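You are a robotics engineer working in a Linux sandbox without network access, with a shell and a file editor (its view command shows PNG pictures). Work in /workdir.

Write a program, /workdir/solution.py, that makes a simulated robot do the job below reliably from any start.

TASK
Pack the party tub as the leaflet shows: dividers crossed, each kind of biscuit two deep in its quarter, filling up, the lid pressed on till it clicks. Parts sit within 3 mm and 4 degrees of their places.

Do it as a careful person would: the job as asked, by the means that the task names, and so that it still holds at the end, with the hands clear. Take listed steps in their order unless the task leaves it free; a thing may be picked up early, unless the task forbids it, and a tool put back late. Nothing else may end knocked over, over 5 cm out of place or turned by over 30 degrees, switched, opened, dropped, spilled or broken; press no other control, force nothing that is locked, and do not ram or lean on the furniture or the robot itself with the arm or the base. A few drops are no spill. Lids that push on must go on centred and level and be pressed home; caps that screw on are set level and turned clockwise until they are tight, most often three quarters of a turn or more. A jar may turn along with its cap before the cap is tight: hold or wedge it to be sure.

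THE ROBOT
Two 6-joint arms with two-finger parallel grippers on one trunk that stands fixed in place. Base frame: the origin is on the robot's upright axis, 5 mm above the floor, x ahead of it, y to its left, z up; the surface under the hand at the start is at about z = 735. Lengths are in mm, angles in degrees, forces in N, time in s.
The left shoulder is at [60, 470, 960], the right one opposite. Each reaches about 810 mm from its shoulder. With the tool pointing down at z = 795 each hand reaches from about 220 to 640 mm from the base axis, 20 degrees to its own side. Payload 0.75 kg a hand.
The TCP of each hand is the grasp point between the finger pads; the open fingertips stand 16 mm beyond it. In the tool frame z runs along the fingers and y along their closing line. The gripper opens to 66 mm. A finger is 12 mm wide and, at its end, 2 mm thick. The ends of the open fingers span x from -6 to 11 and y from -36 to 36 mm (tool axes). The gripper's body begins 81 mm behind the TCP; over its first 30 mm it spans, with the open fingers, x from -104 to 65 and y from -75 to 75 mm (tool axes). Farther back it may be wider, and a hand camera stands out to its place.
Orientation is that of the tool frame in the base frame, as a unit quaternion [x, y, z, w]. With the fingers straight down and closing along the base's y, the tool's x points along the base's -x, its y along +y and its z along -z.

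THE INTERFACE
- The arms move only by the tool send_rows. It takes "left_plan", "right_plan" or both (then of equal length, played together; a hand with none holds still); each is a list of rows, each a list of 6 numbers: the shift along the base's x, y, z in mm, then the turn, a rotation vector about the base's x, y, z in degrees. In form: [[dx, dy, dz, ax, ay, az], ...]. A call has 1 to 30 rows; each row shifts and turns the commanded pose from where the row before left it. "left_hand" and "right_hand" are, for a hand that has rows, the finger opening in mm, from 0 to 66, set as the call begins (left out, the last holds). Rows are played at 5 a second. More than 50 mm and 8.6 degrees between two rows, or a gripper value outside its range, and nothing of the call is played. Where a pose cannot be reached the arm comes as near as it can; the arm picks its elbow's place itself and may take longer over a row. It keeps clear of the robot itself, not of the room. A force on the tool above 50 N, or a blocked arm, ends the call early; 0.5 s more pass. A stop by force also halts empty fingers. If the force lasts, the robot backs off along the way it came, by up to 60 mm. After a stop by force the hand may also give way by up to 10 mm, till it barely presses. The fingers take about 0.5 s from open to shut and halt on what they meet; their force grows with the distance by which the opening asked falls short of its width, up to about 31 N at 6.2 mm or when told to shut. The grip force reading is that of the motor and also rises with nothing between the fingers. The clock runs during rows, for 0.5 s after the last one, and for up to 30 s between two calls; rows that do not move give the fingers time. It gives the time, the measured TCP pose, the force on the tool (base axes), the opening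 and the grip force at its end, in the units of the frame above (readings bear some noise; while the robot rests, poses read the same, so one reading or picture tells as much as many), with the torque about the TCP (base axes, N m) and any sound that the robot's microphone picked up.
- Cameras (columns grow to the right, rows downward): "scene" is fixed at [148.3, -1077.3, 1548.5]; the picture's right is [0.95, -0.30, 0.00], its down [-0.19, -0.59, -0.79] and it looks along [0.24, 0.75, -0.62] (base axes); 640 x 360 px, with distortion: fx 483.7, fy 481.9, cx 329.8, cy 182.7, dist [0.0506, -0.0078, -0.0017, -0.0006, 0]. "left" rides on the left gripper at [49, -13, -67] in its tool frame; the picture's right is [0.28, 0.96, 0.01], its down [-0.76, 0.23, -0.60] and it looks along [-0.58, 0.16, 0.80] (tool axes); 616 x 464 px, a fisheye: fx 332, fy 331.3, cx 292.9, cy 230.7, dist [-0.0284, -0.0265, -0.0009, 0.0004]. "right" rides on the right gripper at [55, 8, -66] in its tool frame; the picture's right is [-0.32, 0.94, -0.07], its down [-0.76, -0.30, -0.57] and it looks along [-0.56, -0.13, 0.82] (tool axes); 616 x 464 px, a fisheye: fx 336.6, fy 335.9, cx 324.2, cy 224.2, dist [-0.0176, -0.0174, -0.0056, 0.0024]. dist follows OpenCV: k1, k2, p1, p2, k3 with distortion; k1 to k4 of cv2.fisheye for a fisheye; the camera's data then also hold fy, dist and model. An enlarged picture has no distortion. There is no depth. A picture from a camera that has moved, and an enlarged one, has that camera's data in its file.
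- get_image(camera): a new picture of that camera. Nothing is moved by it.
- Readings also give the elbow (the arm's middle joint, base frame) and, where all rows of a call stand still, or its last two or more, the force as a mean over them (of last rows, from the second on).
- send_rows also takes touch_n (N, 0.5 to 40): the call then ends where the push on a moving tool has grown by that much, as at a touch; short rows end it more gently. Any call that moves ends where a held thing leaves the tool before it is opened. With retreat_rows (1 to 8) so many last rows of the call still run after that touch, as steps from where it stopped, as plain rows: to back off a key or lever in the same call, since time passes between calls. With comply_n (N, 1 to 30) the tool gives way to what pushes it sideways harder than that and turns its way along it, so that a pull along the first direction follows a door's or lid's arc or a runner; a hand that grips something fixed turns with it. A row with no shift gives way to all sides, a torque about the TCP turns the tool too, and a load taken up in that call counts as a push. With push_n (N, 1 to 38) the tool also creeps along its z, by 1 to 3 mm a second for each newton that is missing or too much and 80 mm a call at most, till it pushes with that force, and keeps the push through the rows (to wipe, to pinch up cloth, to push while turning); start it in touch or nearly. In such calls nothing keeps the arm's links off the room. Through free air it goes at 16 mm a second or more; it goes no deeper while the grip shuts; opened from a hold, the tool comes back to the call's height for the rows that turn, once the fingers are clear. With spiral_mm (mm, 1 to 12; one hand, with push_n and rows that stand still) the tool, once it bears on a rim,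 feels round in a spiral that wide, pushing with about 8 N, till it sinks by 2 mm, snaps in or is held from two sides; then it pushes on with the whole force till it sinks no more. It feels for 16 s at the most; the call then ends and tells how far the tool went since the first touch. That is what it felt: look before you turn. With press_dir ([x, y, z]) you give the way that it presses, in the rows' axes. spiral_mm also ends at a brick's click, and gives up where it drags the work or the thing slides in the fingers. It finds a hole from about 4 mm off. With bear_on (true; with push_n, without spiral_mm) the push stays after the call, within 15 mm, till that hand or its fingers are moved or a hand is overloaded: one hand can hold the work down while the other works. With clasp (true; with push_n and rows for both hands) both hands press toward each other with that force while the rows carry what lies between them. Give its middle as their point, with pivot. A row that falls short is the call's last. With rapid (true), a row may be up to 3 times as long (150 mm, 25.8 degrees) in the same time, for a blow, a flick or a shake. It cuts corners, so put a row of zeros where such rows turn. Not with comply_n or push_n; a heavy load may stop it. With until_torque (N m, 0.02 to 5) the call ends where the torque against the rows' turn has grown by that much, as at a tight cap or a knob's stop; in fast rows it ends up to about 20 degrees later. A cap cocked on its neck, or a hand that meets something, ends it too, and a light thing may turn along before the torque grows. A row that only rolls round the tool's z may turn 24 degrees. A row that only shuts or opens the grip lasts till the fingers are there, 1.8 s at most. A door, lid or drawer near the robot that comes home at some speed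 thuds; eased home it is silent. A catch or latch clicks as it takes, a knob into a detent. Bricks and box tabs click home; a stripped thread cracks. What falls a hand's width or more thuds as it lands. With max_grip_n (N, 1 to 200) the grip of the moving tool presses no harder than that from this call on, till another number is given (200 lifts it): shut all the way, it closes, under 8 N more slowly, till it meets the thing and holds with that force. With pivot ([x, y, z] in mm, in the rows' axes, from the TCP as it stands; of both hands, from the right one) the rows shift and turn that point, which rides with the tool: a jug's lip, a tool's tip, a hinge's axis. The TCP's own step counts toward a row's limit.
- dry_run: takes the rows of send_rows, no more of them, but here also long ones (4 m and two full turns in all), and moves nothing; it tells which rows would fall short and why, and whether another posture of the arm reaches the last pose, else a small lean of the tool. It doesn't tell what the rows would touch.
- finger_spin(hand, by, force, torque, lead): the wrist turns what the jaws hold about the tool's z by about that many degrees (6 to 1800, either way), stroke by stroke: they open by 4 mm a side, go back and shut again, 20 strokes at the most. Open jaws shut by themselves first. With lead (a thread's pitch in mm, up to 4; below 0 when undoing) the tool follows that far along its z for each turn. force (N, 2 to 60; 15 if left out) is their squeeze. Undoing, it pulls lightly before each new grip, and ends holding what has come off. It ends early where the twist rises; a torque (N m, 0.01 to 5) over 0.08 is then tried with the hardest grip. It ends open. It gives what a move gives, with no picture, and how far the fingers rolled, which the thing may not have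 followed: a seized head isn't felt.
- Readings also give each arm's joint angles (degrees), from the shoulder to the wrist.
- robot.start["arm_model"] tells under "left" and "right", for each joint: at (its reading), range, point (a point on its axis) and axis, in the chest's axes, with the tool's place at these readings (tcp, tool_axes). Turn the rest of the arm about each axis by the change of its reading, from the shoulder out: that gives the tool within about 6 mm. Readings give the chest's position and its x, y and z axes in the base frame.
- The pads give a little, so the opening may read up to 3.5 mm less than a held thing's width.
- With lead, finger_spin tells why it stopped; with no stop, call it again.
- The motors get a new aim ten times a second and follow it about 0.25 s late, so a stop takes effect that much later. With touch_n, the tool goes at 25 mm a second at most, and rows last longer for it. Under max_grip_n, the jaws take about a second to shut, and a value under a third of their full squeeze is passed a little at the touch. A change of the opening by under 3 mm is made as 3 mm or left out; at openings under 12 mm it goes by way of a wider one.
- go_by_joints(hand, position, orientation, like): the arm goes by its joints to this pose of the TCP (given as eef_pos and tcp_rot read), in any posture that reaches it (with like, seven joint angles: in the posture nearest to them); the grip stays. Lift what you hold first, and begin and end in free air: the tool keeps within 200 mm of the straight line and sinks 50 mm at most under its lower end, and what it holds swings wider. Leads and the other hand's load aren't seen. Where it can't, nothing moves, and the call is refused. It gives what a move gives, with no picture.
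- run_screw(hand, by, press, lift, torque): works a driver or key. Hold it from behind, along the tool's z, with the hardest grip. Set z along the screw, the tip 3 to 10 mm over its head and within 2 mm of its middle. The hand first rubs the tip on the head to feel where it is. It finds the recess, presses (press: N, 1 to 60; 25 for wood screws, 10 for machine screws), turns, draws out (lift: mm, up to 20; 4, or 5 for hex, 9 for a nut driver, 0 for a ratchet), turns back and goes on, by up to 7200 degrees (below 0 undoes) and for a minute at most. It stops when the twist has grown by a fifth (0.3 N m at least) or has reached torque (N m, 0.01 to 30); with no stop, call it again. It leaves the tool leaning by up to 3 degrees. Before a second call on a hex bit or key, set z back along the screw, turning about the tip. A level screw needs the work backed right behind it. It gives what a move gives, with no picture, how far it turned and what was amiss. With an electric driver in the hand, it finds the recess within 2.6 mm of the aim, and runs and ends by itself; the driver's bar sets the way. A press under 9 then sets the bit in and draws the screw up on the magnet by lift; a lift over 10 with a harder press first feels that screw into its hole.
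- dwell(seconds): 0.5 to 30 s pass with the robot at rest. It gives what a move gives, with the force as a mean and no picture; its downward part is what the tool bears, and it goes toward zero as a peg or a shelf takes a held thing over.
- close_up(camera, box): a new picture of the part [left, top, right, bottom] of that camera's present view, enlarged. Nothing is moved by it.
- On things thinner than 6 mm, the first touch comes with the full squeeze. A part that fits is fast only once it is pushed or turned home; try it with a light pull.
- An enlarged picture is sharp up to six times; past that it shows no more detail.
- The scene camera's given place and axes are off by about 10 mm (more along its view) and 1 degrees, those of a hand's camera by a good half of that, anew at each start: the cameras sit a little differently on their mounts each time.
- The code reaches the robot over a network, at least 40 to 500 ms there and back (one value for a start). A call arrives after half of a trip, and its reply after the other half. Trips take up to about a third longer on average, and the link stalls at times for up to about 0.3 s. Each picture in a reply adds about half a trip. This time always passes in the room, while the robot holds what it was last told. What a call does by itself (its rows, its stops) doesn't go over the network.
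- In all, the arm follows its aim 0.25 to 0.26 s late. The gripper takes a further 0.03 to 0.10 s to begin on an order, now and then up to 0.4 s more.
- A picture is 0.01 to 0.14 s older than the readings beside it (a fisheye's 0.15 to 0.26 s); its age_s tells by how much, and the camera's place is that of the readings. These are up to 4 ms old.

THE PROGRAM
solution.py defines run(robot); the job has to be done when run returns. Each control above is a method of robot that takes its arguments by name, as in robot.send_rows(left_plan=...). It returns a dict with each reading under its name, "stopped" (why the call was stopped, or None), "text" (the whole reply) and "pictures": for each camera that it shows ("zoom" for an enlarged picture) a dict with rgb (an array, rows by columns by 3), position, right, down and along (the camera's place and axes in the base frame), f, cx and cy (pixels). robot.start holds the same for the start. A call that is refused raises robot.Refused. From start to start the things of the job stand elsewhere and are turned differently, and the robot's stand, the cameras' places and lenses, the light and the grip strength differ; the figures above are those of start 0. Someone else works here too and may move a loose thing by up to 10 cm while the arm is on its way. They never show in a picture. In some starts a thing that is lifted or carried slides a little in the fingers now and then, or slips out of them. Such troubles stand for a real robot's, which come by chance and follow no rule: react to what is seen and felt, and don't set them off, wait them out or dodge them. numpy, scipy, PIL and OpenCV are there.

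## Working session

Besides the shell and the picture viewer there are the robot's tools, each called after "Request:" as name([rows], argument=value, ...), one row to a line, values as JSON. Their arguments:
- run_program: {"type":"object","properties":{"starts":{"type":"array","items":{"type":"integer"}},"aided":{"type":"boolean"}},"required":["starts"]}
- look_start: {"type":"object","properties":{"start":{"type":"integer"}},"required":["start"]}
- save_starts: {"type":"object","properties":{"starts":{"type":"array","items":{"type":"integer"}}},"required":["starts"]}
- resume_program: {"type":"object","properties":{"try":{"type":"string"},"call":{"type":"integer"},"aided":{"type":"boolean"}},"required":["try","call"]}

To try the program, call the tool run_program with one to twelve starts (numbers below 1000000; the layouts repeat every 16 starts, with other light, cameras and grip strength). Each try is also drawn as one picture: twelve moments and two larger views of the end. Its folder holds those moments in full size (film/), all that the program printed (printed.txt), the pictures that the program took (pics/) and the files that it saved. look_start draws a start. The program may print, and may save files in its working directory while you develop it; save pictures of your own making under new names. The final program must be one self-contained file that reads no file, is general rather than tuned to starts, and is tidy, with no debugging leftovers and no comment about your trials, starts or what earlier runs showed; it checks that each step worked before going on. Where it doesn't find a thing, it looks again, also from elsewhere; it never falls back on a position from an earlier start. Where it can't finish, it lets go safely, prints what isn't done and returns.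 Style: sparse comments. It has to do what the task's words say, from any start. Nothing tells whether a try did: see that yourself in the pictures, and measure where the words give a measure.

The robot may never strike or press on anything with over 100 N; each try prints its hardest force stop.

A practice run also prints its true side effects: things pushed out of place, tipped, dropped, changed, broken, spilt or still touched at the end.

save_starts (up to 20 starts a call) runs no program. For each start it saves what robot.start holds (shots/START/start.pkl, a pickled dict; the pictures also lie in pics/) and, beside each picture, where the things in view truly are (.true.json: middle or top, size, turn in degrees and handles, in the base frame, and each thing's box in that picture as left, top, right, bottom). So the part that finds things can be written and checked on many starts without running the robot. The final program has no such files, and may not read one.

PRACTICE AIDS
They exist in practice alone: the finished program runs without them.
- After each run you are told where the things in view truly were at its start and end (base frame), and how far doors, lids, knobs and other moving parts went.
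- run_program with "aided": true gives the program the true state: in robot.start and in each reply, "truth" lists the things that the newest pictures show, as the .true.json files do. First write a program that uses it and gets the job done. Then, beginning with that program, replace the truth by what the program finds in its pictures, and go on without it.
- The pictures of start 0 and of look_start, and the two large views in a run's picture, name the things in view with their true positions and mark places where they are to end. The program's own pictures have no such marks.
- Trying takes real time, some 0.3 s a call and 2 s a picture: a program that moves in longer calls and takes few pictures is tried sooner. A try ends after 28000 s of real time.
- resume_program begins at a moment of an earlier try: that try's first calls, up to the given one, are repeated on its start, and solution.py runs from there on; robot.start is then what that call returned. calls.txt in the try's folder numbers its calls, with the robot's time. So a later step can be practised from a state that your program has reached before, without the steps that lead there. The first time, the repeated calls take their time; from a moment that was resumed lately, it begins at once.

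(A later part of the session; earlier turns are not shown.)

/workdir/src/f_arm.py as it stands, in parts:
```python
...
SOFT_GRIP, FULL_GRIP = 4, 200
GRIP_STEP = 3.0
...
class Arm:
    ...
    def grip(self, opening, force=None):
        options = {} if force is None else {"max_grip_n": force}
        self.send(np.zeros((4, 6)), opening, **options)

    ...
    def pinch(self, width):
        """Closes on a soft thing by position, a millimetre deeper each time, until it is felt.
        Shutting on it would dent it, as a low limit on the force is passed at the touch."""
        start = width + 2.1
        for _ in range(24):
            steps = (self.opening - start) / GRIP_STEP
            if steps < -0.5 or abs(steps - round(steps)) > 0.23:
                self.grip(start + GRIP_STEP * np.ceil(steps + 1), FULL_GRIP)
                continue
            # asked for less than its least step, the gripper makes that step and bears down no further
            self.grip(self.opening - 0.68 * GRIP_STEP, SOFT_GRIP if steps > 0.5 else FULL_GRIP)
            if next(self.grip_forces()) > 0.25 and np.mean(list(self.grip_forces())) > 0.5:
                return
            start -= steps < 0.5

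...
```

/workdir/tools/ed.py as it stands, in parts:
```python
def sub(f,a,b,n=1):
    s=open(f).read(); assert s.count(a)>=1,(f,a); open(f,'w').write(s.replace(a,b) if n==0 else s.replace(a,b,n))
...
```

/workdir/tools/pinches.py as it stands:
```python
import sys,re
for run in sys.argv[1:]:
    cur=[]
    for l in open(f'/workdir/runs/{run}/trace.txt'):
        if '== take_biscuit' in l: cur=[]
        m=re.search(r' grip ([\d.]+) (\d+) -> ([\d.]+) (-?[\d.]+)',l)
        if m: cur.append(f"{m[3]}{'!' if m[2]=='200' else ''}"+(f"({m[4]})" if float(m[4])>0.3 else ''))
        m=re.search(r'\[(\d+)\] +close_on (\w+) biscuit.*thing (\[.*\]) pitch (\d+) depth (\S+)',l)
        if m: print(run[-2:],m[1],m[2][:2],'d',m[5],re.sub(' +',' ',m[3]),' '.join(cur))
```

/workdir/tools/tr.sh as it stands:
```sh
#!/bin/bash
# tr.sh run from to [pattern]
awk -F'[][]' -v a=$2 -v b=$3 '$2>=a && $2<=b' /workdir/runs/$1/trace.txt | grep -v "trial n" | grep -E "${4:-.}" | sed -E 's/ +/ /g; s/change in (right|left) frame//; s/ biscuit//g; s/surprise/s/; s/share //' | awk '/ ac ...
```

```bash
cd /workdir && python3 - <<'EOF'
import sys; sys.path.insert(0,'tools')
from ed import *
sub('src/f_arm.py','self.grip(self.opening - 0.68 * GRIP_STEP, SOFT_GRIP if steps > 0.5 else FULL_GRIP)','self.grip(self.opening - 0.68 * GRIP_STEP, FULL_GRIP)')
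EOF
tools/tr.sh 036_start72 0 1 | cut -c1-150;tools/tr.sh 035_start72 0 1 | cut -c1-150; tools/tr.sh 036_start72 30 40 | cut -c1-150; tools/tr.sh 035_start72 30 38 | cut -c1-150; sed -n '1,/^def lid_shape/p' src/c_shapes.py; python3 tools/views.py 036_start72 2 1.0 35 38 45 52
```

```text
[0] == survey
[0] fit left left n35/38 0.92 s 2.3 =>  [0.0 0.0 0.0 0.0 0.0 0.0] k 1.000
[0] fit right right n38/38 1.00 s 0.7 =>  [0.0 0.0 0.0 0.0 0.0 0.0] k 1.000

[0] == survey
[0] fit left left n35/38 0.92 s 2.3 =>  [0.0 0.0 0.0 0.0 0.0 0.0] k 1.000
[0] fit right right n38/38 1.00 s 0.7 =>  [0.0 0.0 0.0 0.0 0.0 0.0] k 1.000

[33] slot_scores -> {1: ((2.9384112), (-6.0)), -1: ((0.6876728), (-2.5))}
[33] slot_scores -> {1: ((0.61063194), (2.5)), -1: ((1.6863775), (1.5))} =>  [-0.9 0.1 0.9 -0.3 0.3 -0.1] k 1.057
[33] identify_divider -> True
[34] go right calls 1 err [ 0.6 0.3 -0.2 0.1 0.1 -0.1] F [2.72, -1.51, 4.99]
[35] fit right lower divider n43/47 0.91 s 2.3 =>  [-2.7 -0.5 0.3 0.3 -0.1 0.1] k 1.059
[36] go right calls 1 err [-0.2 -1.2 -0.5 -0.3 -0.2 0.1] F [-11.14, 1.8, 3.48]
[38] go right calls 2 err [-0.4 0.1 0.1 0.1 0.1 0.1] F [6.99, -1.9, -0.88]
[39] fit right lower divider n43/45 0.96 s 1.9 =>  [ 0.2 0.1 1.8 -0.2 0.3 0.0] k 1.060
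[40] grip 0.0 200 -> 2.2 27.8
[40] close_on lower divider tips in thing [-21.1 0.2 24.6] pitch 0 depth 41.6 F 27.8
[40] == note_hold right lower divider

[33] slot_scores -> {1: ((2.921913), (-6.0)), -1: ((0.70609826), (-2.5))}
[33] slot_scores -> {1: ((0.6282127), (3.0)), -1: ((1.7495112), (2.5))} =>  [-0.9 0.3 1.4 -0.3 0.3 -0.0] k 1.055
[33] identify_divider -> True
[34] go right calls 1 err [ 0.6 0.7 0.1 0.2 0.1 -0.2] F [2.52, -0.91, 5.0]
[35] fit right lower divider n47/47 1.00 s 1.5 =>  [ 0.7 -0.4 0.9 0.2 -0.1 0.2] k 1.055
[36] go right calls 1 err [-0.5 -0.7 -1.1 -0.1 0.2 0.1] F [3.22, -0.82, 5.05]
[37] go right calls 1 err [-0.8 0.4 -1.1 0.1 -0.0 -0.1] F [2.94, -0.46, 5.02]
[38] fit right lower divider n45/45 1.00 s 2.0 =>  [ 1.0 -0.1 -0.3 0.1 -0.3 0.0] k 1.054
# ---------------------------------------------------------------- shapes
# Sizes are those of a tub 160 mm wide; the scale of the set at hand is estimated from the pictures.
# Each shape has its origin in the middle of its foot and gives the outline seen from an eye.

TUB_HALF, TUB_MOUTH_HALF, TUB_FOOT_HALF, TUB_HEIGHT, TUB_FLOOR = 80.0, 77.6, 75.1, 46.8, 3.3
DIVIDER_HALF, DIVIDER_HEIGHT = 76.15, 34.0
LID_HALF, LID_PANE_HALF, LID_RIM, LID_SEAT = 80.9, 68.85, 9.8, 39.6
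KNOB_TOP = 31.9
KNOB = np.r_[ring(16.2, 10.5, 16), ring(11.8, KNOB_TOP, 16)]
BISCUIT_RADIUS, BISCUIT_HEIGHT, FILLING_RADIUS = 20.65, 12.0, 8.95
BOARD_TOP, TRAY_FLOOR = 8.0, 3.6
BISCUIT_MIDDLE = BISCUIT_HEIGHT / 2 * UP
# the lowest corners of the gripper's body and camera, in the tool's frame
HAND_CORNERS = np.array([[x, side * y, z] for side in (-1, 1) for x, y, z in (
    (-106, 35, -79), (-70, 35, -79), (-35, 77, -79), (35, 77, -79), (72, 32, -56), (24, 55, -31), (-24, 55, -31))])
SIDES = [rot_z(90 * i) for i in range(4)]


def box(xs, ys, zs):
    """Points along the long (x) edges of a box."""
    return np.array(list(itertools.product(np.linspace(*xs, 5), ys, zs)), float)


def tub_shape(eye):
    pieces = []
    for R in SIDES:
        x, _, z = eye @ R
        band = abs(TUB_FOOT_HALF + (x - TUB_FOOT_HALF) * TUB_HEIGHT / z - TUB_HALF)
        if x < TUB_HALF or band > 5:
            down = [TUB_FOOT_HALF - TUB_HALF, 0, -TUB_HEIGHT]
            pieces.append(line([TUB_HALF, -70, TUB_HEIGHT], [TUB_HALF, 70, TUB_HEIGHT], unit(np.array(down)), 10) @ R.T)
            if band > 5:
                pieces.append(line([TUB_FOOT_HALF, -66, 1.7], [TUB_FOOT_HALF, 66, 1.7], -unit(np.array(down)), 8) @ R.T)
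        if x > TUB_HALF + 3:
            pieces.append(line([TUB_MOUTH_HALF, -68, TUB_HEIGHT], [TUB_MOUTH_HALF, 68, TUB_HEIGHT], [1, 0, 0], 14) @ R.T)
    return [("tint", np.concatenate(pieces), 0.3)]


def divider_shape(eye, slot, channel):
    """slot is 1 for the divider slotted from above, -1 for the other, 0 for the long edges alone."""
    h, end, face = DIVIDER_HEIGHT, DIVIDER_HALF, np.copysign(1.5, eye[1])
    slant = abs(eye[1]) / np.hypot(eye[1], eye[2])
    count, roughness = (7, 0.25) if eye[2] > 130 else (14, 0.15)
    edges, crease, ends, cut = [], [], [], []
    for s in (-1, 1):
        low = 0 if abs(eye[1]) > 1.5 else h
        edges.append(line([5 * s, -face, h], [(end - 4) * s, -face, h], [0, face, 0], count))
        edges.append(line([5 * s, face, low], [(end - 6) * s, face, low], [0, -face, 0], count))
        if channel != "pale" and slant > 0.11:
            crease.append(line([5 * s, face, h], [(end - 4) * s, face, h], [0, -face, 0], count))
        if eye[0] * s < end:
            ends += 2 * [line([end * s, -1, h], [end * s, 1, h], [-s, 0, 0], 1)]
        if slant > 0.12:
            ends.append(line([end * s, face, h / 2], [end * s, face, h - 3], [-s, 0, 0], 2))
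        if slant > 0.06:
            cut.append(line([1.7 * s, face, 17 + slot], [1.7 * s, face, 17 + 13 * slot], [s, 0, 0], 3))
        if slot > 0 and eye[0] * s > -0.1 * eye[2]:
            x, z = (3.4, h) if eye[0] * s > 0.42 * (eye[2] - h) else (1.7, h - 4)
            cut += 2 * [line([x * s, -1.2, z], [x * s, 1.2, z], [s, 0, 0], 1)]
        elif slot > 0:
            cut.append(line([1.7 * s, -face, 24], [1.7 * s, -face, 30], [s, 0, 0], 2))
    marks = [("any", np.concatenate(pieces), rough) for pieces, rough in ((ends, 0.4), (cut, 0.12)) if pieces and slot]
    return [(name, np.concatenate(pieces), roughness) for name, pieces in ((channel, edges), ("any", crease)) if pieces] + marks


def round_outline(points, eye):
    """Pieces along the silhouette of a convex body."""
    middle = points.mean(0)
    return np.concatenate([line(points[i], points[j], 0.1 * (middle - (points[i] + points[j]) / 2), 1)
                           for i, j in silhouette(points, eye)])


def lid_shape(eye):
```

View /workdir/view/a.png

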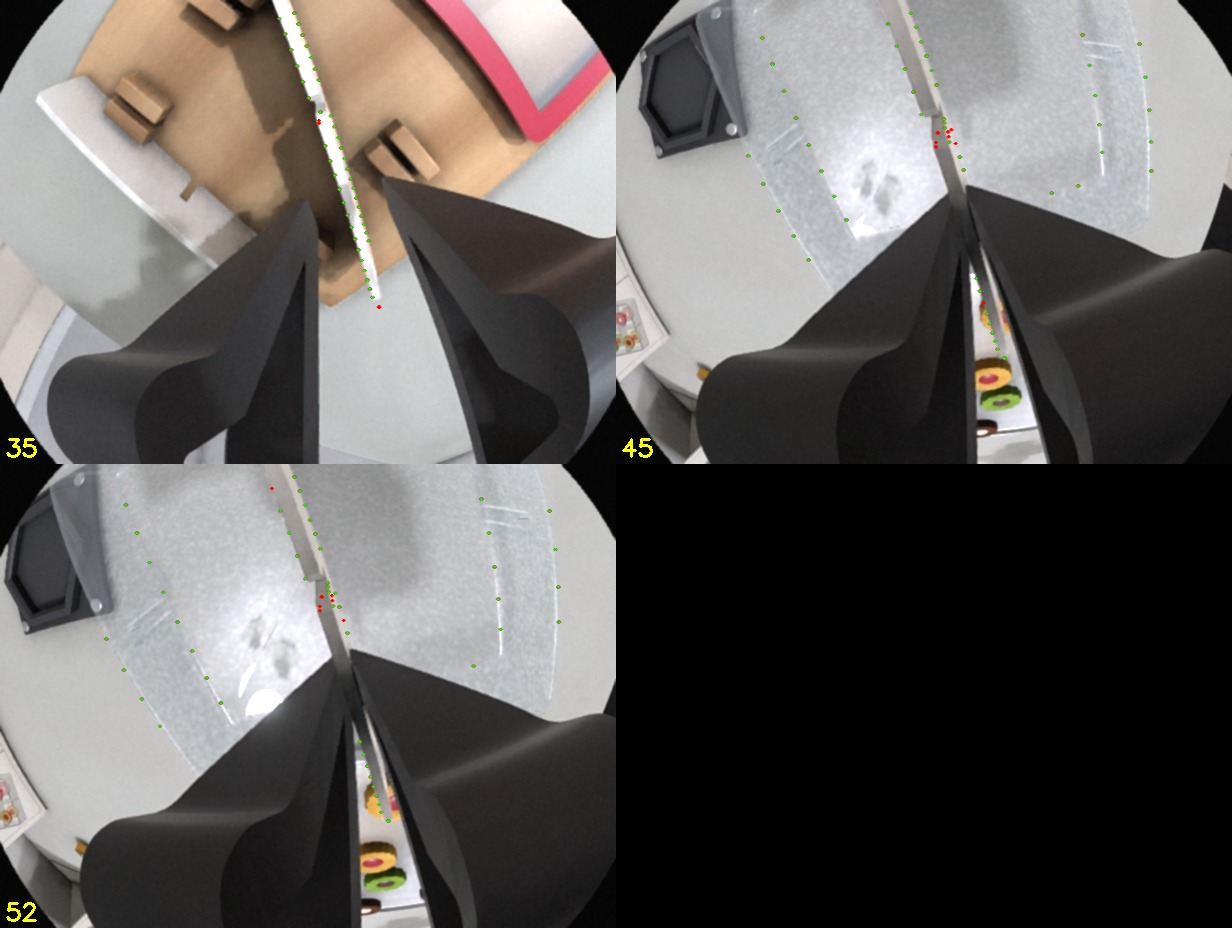

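```bash
cd /workdir && tools/tr.sh 036_start71 690 736 | cut -c1-150 | grep -v " go right"; python3 tools/pinches.py 036_start65 | cut -c1-150;  tools/tr.sh 036_start65 440 830 "!!|STRAY|PLACE|drag|take_b" | cut -c1-180
```

```text
[691] grip 0.0 200 -> 23.4 33.2
[691] close_on lid tips in thing [-1.3 0.0 14.8] pitch 0 depth 15.0 F 33.2
[691] == note_hold right lid
[693] == hover right
[694] STOPPED stopped in row 8 (right hand): the held thing left the tool; the commanded pose is now the measured one
[694] !! press the lid on: the right arm was stopped: stopped in row 8 (right hand): the held thing left the tool; the commanded pose is now the measu
[694] == recover
[694] == note_loss lid
[694] == close_tub
[694] == set_lid
[694] == take_lid
[694] == locate right lid
[696] fit right lid n19/90 0.21 s 1.7
[696] fit right lid n66/68 0.97 s 2.8 =>  [ 55.7 -15.6 -8.8 -10.6 -13.5 1.4] k 0.930
[699] fit right lid n57/61 0.93 s 0.7 =>  [-0.2 -0.5 0.5 -0.1 -0.0 -0.0] k 0.930
[702] grip 0.0 200 -> 23.4 33.5
[702] close_on lid tips in thing [ 0.1 0.2 13.8] pitch 17 depth 15.0 F 33.5
[702] == note_hold right lid
[704] == hover right
[706] fit right lid n31/34 0.91 s 0.4 =>  [ 0.1 0.1 0.3 0.1 -0.1 -0.0] k 0.930
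[706] held lid True slide [ 0.0 0.0 0.0 0.0 -0.0 -0.0]
[706] fit right tub n128/203 0.63 s 4.0 =>  [-4.4 -4.6 0.2 0.3 -0.2 -0.9] k 0.930
[708] fit right lid n31/34 0.91 s 0.1 =>  [-0.0 0.0 0.0 0.0 -0.0 -0.0] k 0.930
[708] held lid True slide [-0.0 0.0 0.0 -0.0 -0.0 -0.0]
[708] fit right tub n131/203 0.65 s 0.9 =>  [-0.1 0.5 0.1 0.0 0.0 -0.3] k 0.930
[708] == hover right
[710] fit right lid n28/34 0.82 s 0.2 =>  [ 0.0 0.0 0.0 -0.0 0.0 -0.0] k 0.930
[710] held lid True slide [ 0.0 0.0 0.0 -0.0 -0.0 0.0]
[710] fit right tub n121/173 0.70 s 1.0 =>  [-0.4 -0.8 -0.3 -0.1 -0.0 0.0] k 0.930
[713] grip 41.4 -> 41.4 0.0
[716] fit right lid n74/82 0.90 s 2.1 =>  [-1.1 -0.2 -5.3 0.2 3.4 0.0] k 0.930
[716] fit right tub n178/203 0.88 s 0.8 =>  [-1.8 0.0 -0.0 -0.0 -0.0 -0.1] k 0.930
[716] LID est False [-0.4 -0.4 7.0 -2.1 2.6 -0.1] | true [-3.0 -1.0 6.2] -2.0 3
[716] !! press the lid on: the lid lies askew on the tub
[716] == recover
[716] == close_tub
[716] == set_lid
[716] == take_lid
[716] == locate right lid
[718] fit right lid n93/98 0.95 s 0.6 =>  [ 0.4 0.3 -0.1 0.0 0.0 -0.0] k 0.930
[720] fit right lid n58/61 0.95 s 0.7 =>  [-0.1 0.6 0.5 -0.0 -0.1 -0.0] k 0.930
[723] grip 0.0 200 -> 23.4 33.5
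[723] close_on lid tips in thing [-0.6 0.0 14.8] pitch 3 depth 15.0 F 33.5
[723] == note_hold right lid
[725] == hover right
[727] fit right lid n33/38 0.87 s 0.3 =>  [-0.3 -0.0 0.2 -0.2 -0.3 -0.3] k 0.930
[727] held lid True slide [-0.2 -0.0 0.1 -0.1 -0.3 -0.2]
[727] fit right tub n150/203 0.74 s 0.7 =>  [-0.8 0.5 -0.2 -0.0 0.0 -0.1] k 0.930
[727] == hover right
[729] fit right lid n32/37 0.86 s 0.6 =>  [-0.1 0.1 0.0 0.1 0.0 0.0] k 0.930
[729] held lid True slide [-0.3 0.0 0.1 -0.1 -0.2 -0.2]
[729] fit right tub n126/168 0.75 s 0.8 =>  [-0.2 0.2 -0.4 -0.0 0.1 -0.2] k 0.930
[732] grip 41.4 -> 41.4 0.0
[735] fit right lid n74/84 0.88 s 1.9 =>  [-0.5 0.3 -4.7 0.4 3.1 0.3] k 0.930
[735] fit right tub n178/203 0.88 s 0.6 =>  [-0.7 0.1 0.3 -0.1 -0.0 0.1] k 0.930
[735] LID est False [ 0.1 0.1 6.6 -2.1 2.3 -0.0] | true [-2.0 -1.0 6.2] -2.0 3
[735] !! press the lid on: the lid lies askew on the tub
[735] == recover
[735] == close_tub
[735] == set_lid
[735] == take_lid
[735] == locate right lid
65 113 bu d 0.7 [-1.0 -0.9 6.9] 51.0 50.0 54.1! 51.0 50.0 54.1! 51.0 47.9 46.9 51.0! 47.9 44.9 42.5!(1.1)
65 158 st d 1.7 [-0.4 -0.5 7.5] 53.0 57.1! 54.1 51.0 47.9 44.9 42.2!(0.6) 47.3! 46.2 50.3! 47.3 46.2 50.3! 47.3 44.5 41.5!(0.8)
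65 207 ch d -4.5 [0.9 1.0 6.7] 51.7 50.7 49.6 54.7! 53.7 52.7 57.5! 56.4 60.5! 57.5 56.4 60.5! 57.5 56.4 60.5! 57.5 54.7 53.7 50.7 49.6 54.7! 51.7 50.
65 235 ch d 0.3 [-0.5 -0.7 5.8] 52.7 57.5! 54.7 51.7 50.7 49.6 54.7! 51.7 48.6 45.6 42.8!(0.8)
65 265 pa d 0.9 [-0.8 -0.4 4.5] 53.0 56.8! 54.1 51.0 47.9 44.9 42.2!(1.8)
65 304 bu d 0.6 [ 1.6 -1.3 7.4] 53.0 57.1! 56.1 59.8! 57.1 54.1 51.0 50.0 54.1! 51.0 47.9 46.9 51.0! 47.9 44.9 42.5!(1.5)
65 340 st d 1.5 [0.8 0.9 7.3] 51.0 47.9 44.9 42.2!(0.5) 47.3! 44.2 41.5!(1.1)
65 368 st d 0.8 [-1.6 -1.9 6.3] 53.0 57.1! 54.1 51.0 47.9 44.9 42.2!(0.4)
65 400 ch d 0.5 [-0.4 -0.6 6.6] 51.0 50.0 54.1! 51.0 47.9 46.9 51.0! 47.9 44.9 42.5!(1.7)
65 441 pa d -14.1 [-1.0 0.3 6.1] 53.0 57.1! 56.1 59.8! 57.1 56.1 59.8! 57.1 56.1 59.8! 56.1 59.8! 56.1 59.8! 57.1 54.1 51.0 47.9 46.9 51.0! 50.0 54.1!
65 471 pa d 0.8 [0.1 1.0 9.1] 53.0 57.1! 54.1 53.0 57.1! 54.1 51.0 47.9 44.9 42.2!(1.0)
65 512 pa d -16.2 [0.9 0.3 8.1] 53.0 57.1! 56.1 58.8! 58.8! 58.8! 59.2! 59.2! 59.2! 59.2! 59.2! 59.2! 59.2! 59.2! 59.2! 59.2! 59.2! 59.2! 59.2! 59.2! 
65 550 pa d -6.6 [ 8.3 -8.7 3.5] 46.6 50.7! 49.6 53.7! 50.7 47.6 46.6 51.7! 50.7 47.6 46.6 51.7! 48.6 45.6 42.5! 47.6! 46.6 45.6 50.7! 49.6 48.6 53.7!
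65 594 pa d 2.2 [ 5.2 -7.7 2.2] 44.5 41.8!(0.4) 46.6! 45.6 49.6! 48.6 51.7! 52.4! 52.4! 52.4! 52.4! 52.4! 52.4! 52.4! 52.4! 52.4! 52.4! 52.4! 52.4! 52
65 648 pa d -7.0 [ 9.6 -5.6 5.0] 46.6 50.7! 47.6 46.6 51.0! 47.9 44.2 47.9! 44.2 47.9! 44.2 47.9! 44.2 47.9! 44.2 47.9! 45.2 42.2! 47.3! 46.2 50.0! 47
65 719 pa d -8.0 [-0.7 -8.1 -1.3] 43.9 47.9! 44.9 41.8! 46.9! 43.9 40.8! 45.9! 44.9 49.0! 45.9 44.9 49.0! 45.9 42.8 39.8! 44.9! 43.9 47.9! 46.9 51.0! 

[442] !! pack thes: the fingers missed the pandan 3
[449] == take_biscuit pandan 10 right
[479] PLACE pa r L 1 [ 0.3 -0.2 4.6] tilt 6 pitch 3 room 5.4 toolx [-1.0 0.0]
[483] == take_biscuit pandan 10 right
[513] !! pack thes: the fingers missed the pandan 10
[522] STRAY pand at [ 7.5 51.5 16.5] [23.9 49.1 15.9] t18 [59.0 28.9 9.4] t2 | true [23.9 49.8 17.0] t18 [58.3 29.3 11.0] t0
[522] == take_biscuit pandan 11 right
[551] !! pack thes: the fingers missed the pandan 11
[560] STRAY pand at [22.7 49.9 16.5] [24.2 49.8 15.6] t17 [59.7 29.1 9.5] t4 | true [22.9 49.7 16.0] t17 [58.3 29.3 11.0] t0
[560] == take_biscuit pandan 13 right
[605] !! pack thes: the pandan 13 has left the fingers
[619] STRAY pand at [22.7 49.3 16.5] [22.6 50.4 17.2] t12 [58.2 28.4 11.6] t4 | true [22.6 49.7 16.0] t15 [59.2 27.2 11.0] t0
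[619] == take_biscuit pandan 15 right
[649] !! pack thes: the fingers missed the pandan 15
[658] STRAY pand at [21.0 51.8 16.4] [23.7 52.6 9.9] t3 [59.9 26.8 8.4] t1 | true [23.4 52.8 11.0] t0 [59.2 28.2 11.0] t0
[658] == drag pandan 17
[666] == take_biscuit pandan 18 right
[669] !! pack thes: the right arm did not get to its place
[678] STRAY pand at [67.3 22.4 16.6] [31.4 50.9 14.3] t15 [62.9 23.5 14.6] t175 | true [26.9 50.1 11.0] t0 [59.0 22.3 11.0] t0
[678] == take_biscuit pandan 20 right
[720] !! pack thes: the fingers missed the pandan 20
[729] STRAY pand at [62.2 19.3 16.5] [26.9 50.6 9.5] t3 [59.3 22.7 9.5] t3 | true [26.8 51.1 11.0] t0 [59.0 22.3 11.0] t0
[729] == drag pandan 21
[736] == take_biscuit pandan 22 right
[741] !! pack thes: the right arm did not get to its place
[750] STRAY pand at [70.9 23.3 16.6] [39.0 51.1 9.2] t2 [69.8 22.5 9.9] t4 | true [26.1 51.1 10.0] t0 [56.5 22.1 10.0] t0
[750] == drag pandan 24
[757] == take_biscuit pandan 23 right
[761] !! pack thes: the right arm did not get to its place
[770] STRAY pand at [16.6 66.2 16.5] [22.9 58.9 8.7] t1 [46.3 22.4 8.4] t1 | true [23.0 58.7 10.0] t0 [45.6 22.2 10.0] t0
[770] == drag pandan 25
[777] == drag pandan 26
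[792] STRAY pand at [10.1 64.1 16.6] [23.4 59.1 8.7] t2 [57.4 32.5 8.7] t1 | true [22.0 58.1 10.0] t0 [56.4 32.0 10.0] t0
[792] == drag pandan 27
[799] == take_biscuit pandan 28 right
[802] !! pack thes: the right arm did not get to its place
[811] STRAY pand at [75.6 20.5 16.8] [41.9 51.6 10.1] t3 [71.4 21.8 9.9] t3 | true [28.9 51.9 10.0] t0 [58.7 22.3 10.0] t0
[811] == drag pandan 29
[821] == take_biscuit pandan 30 right
[824] !! pack thes: the right arm did not get to its place
[826] !! Not done: pack thes; press the lid on
```

```bash
cd /workdir && ls && wc -l src/*.py && ls runs | tail -20
```

```text
__pycache__
data
dev
pics
runs
shots
solution.py
src
src_021
src_024pre
src_028
src_035post
start0
tools
view
    98 src/a_geom.py
   185 src/b_view.py
   120 src/c_shapes.py
   151 src/d_world.py
   224 src/e_search.py
   198 src/f_arm.py
   345 src/g_eyes.py
   895 src/h_job.py
  2216 total
034_start52
034_start56
035_start56
035_start62
035_start63
035_start64
035_start65
035_start66
035_start67
035_start68
035_start69
035_start70
035_start71
035_start72
036_start37
036_start65
036_start66
036_start69
036_start71
036_start72
```

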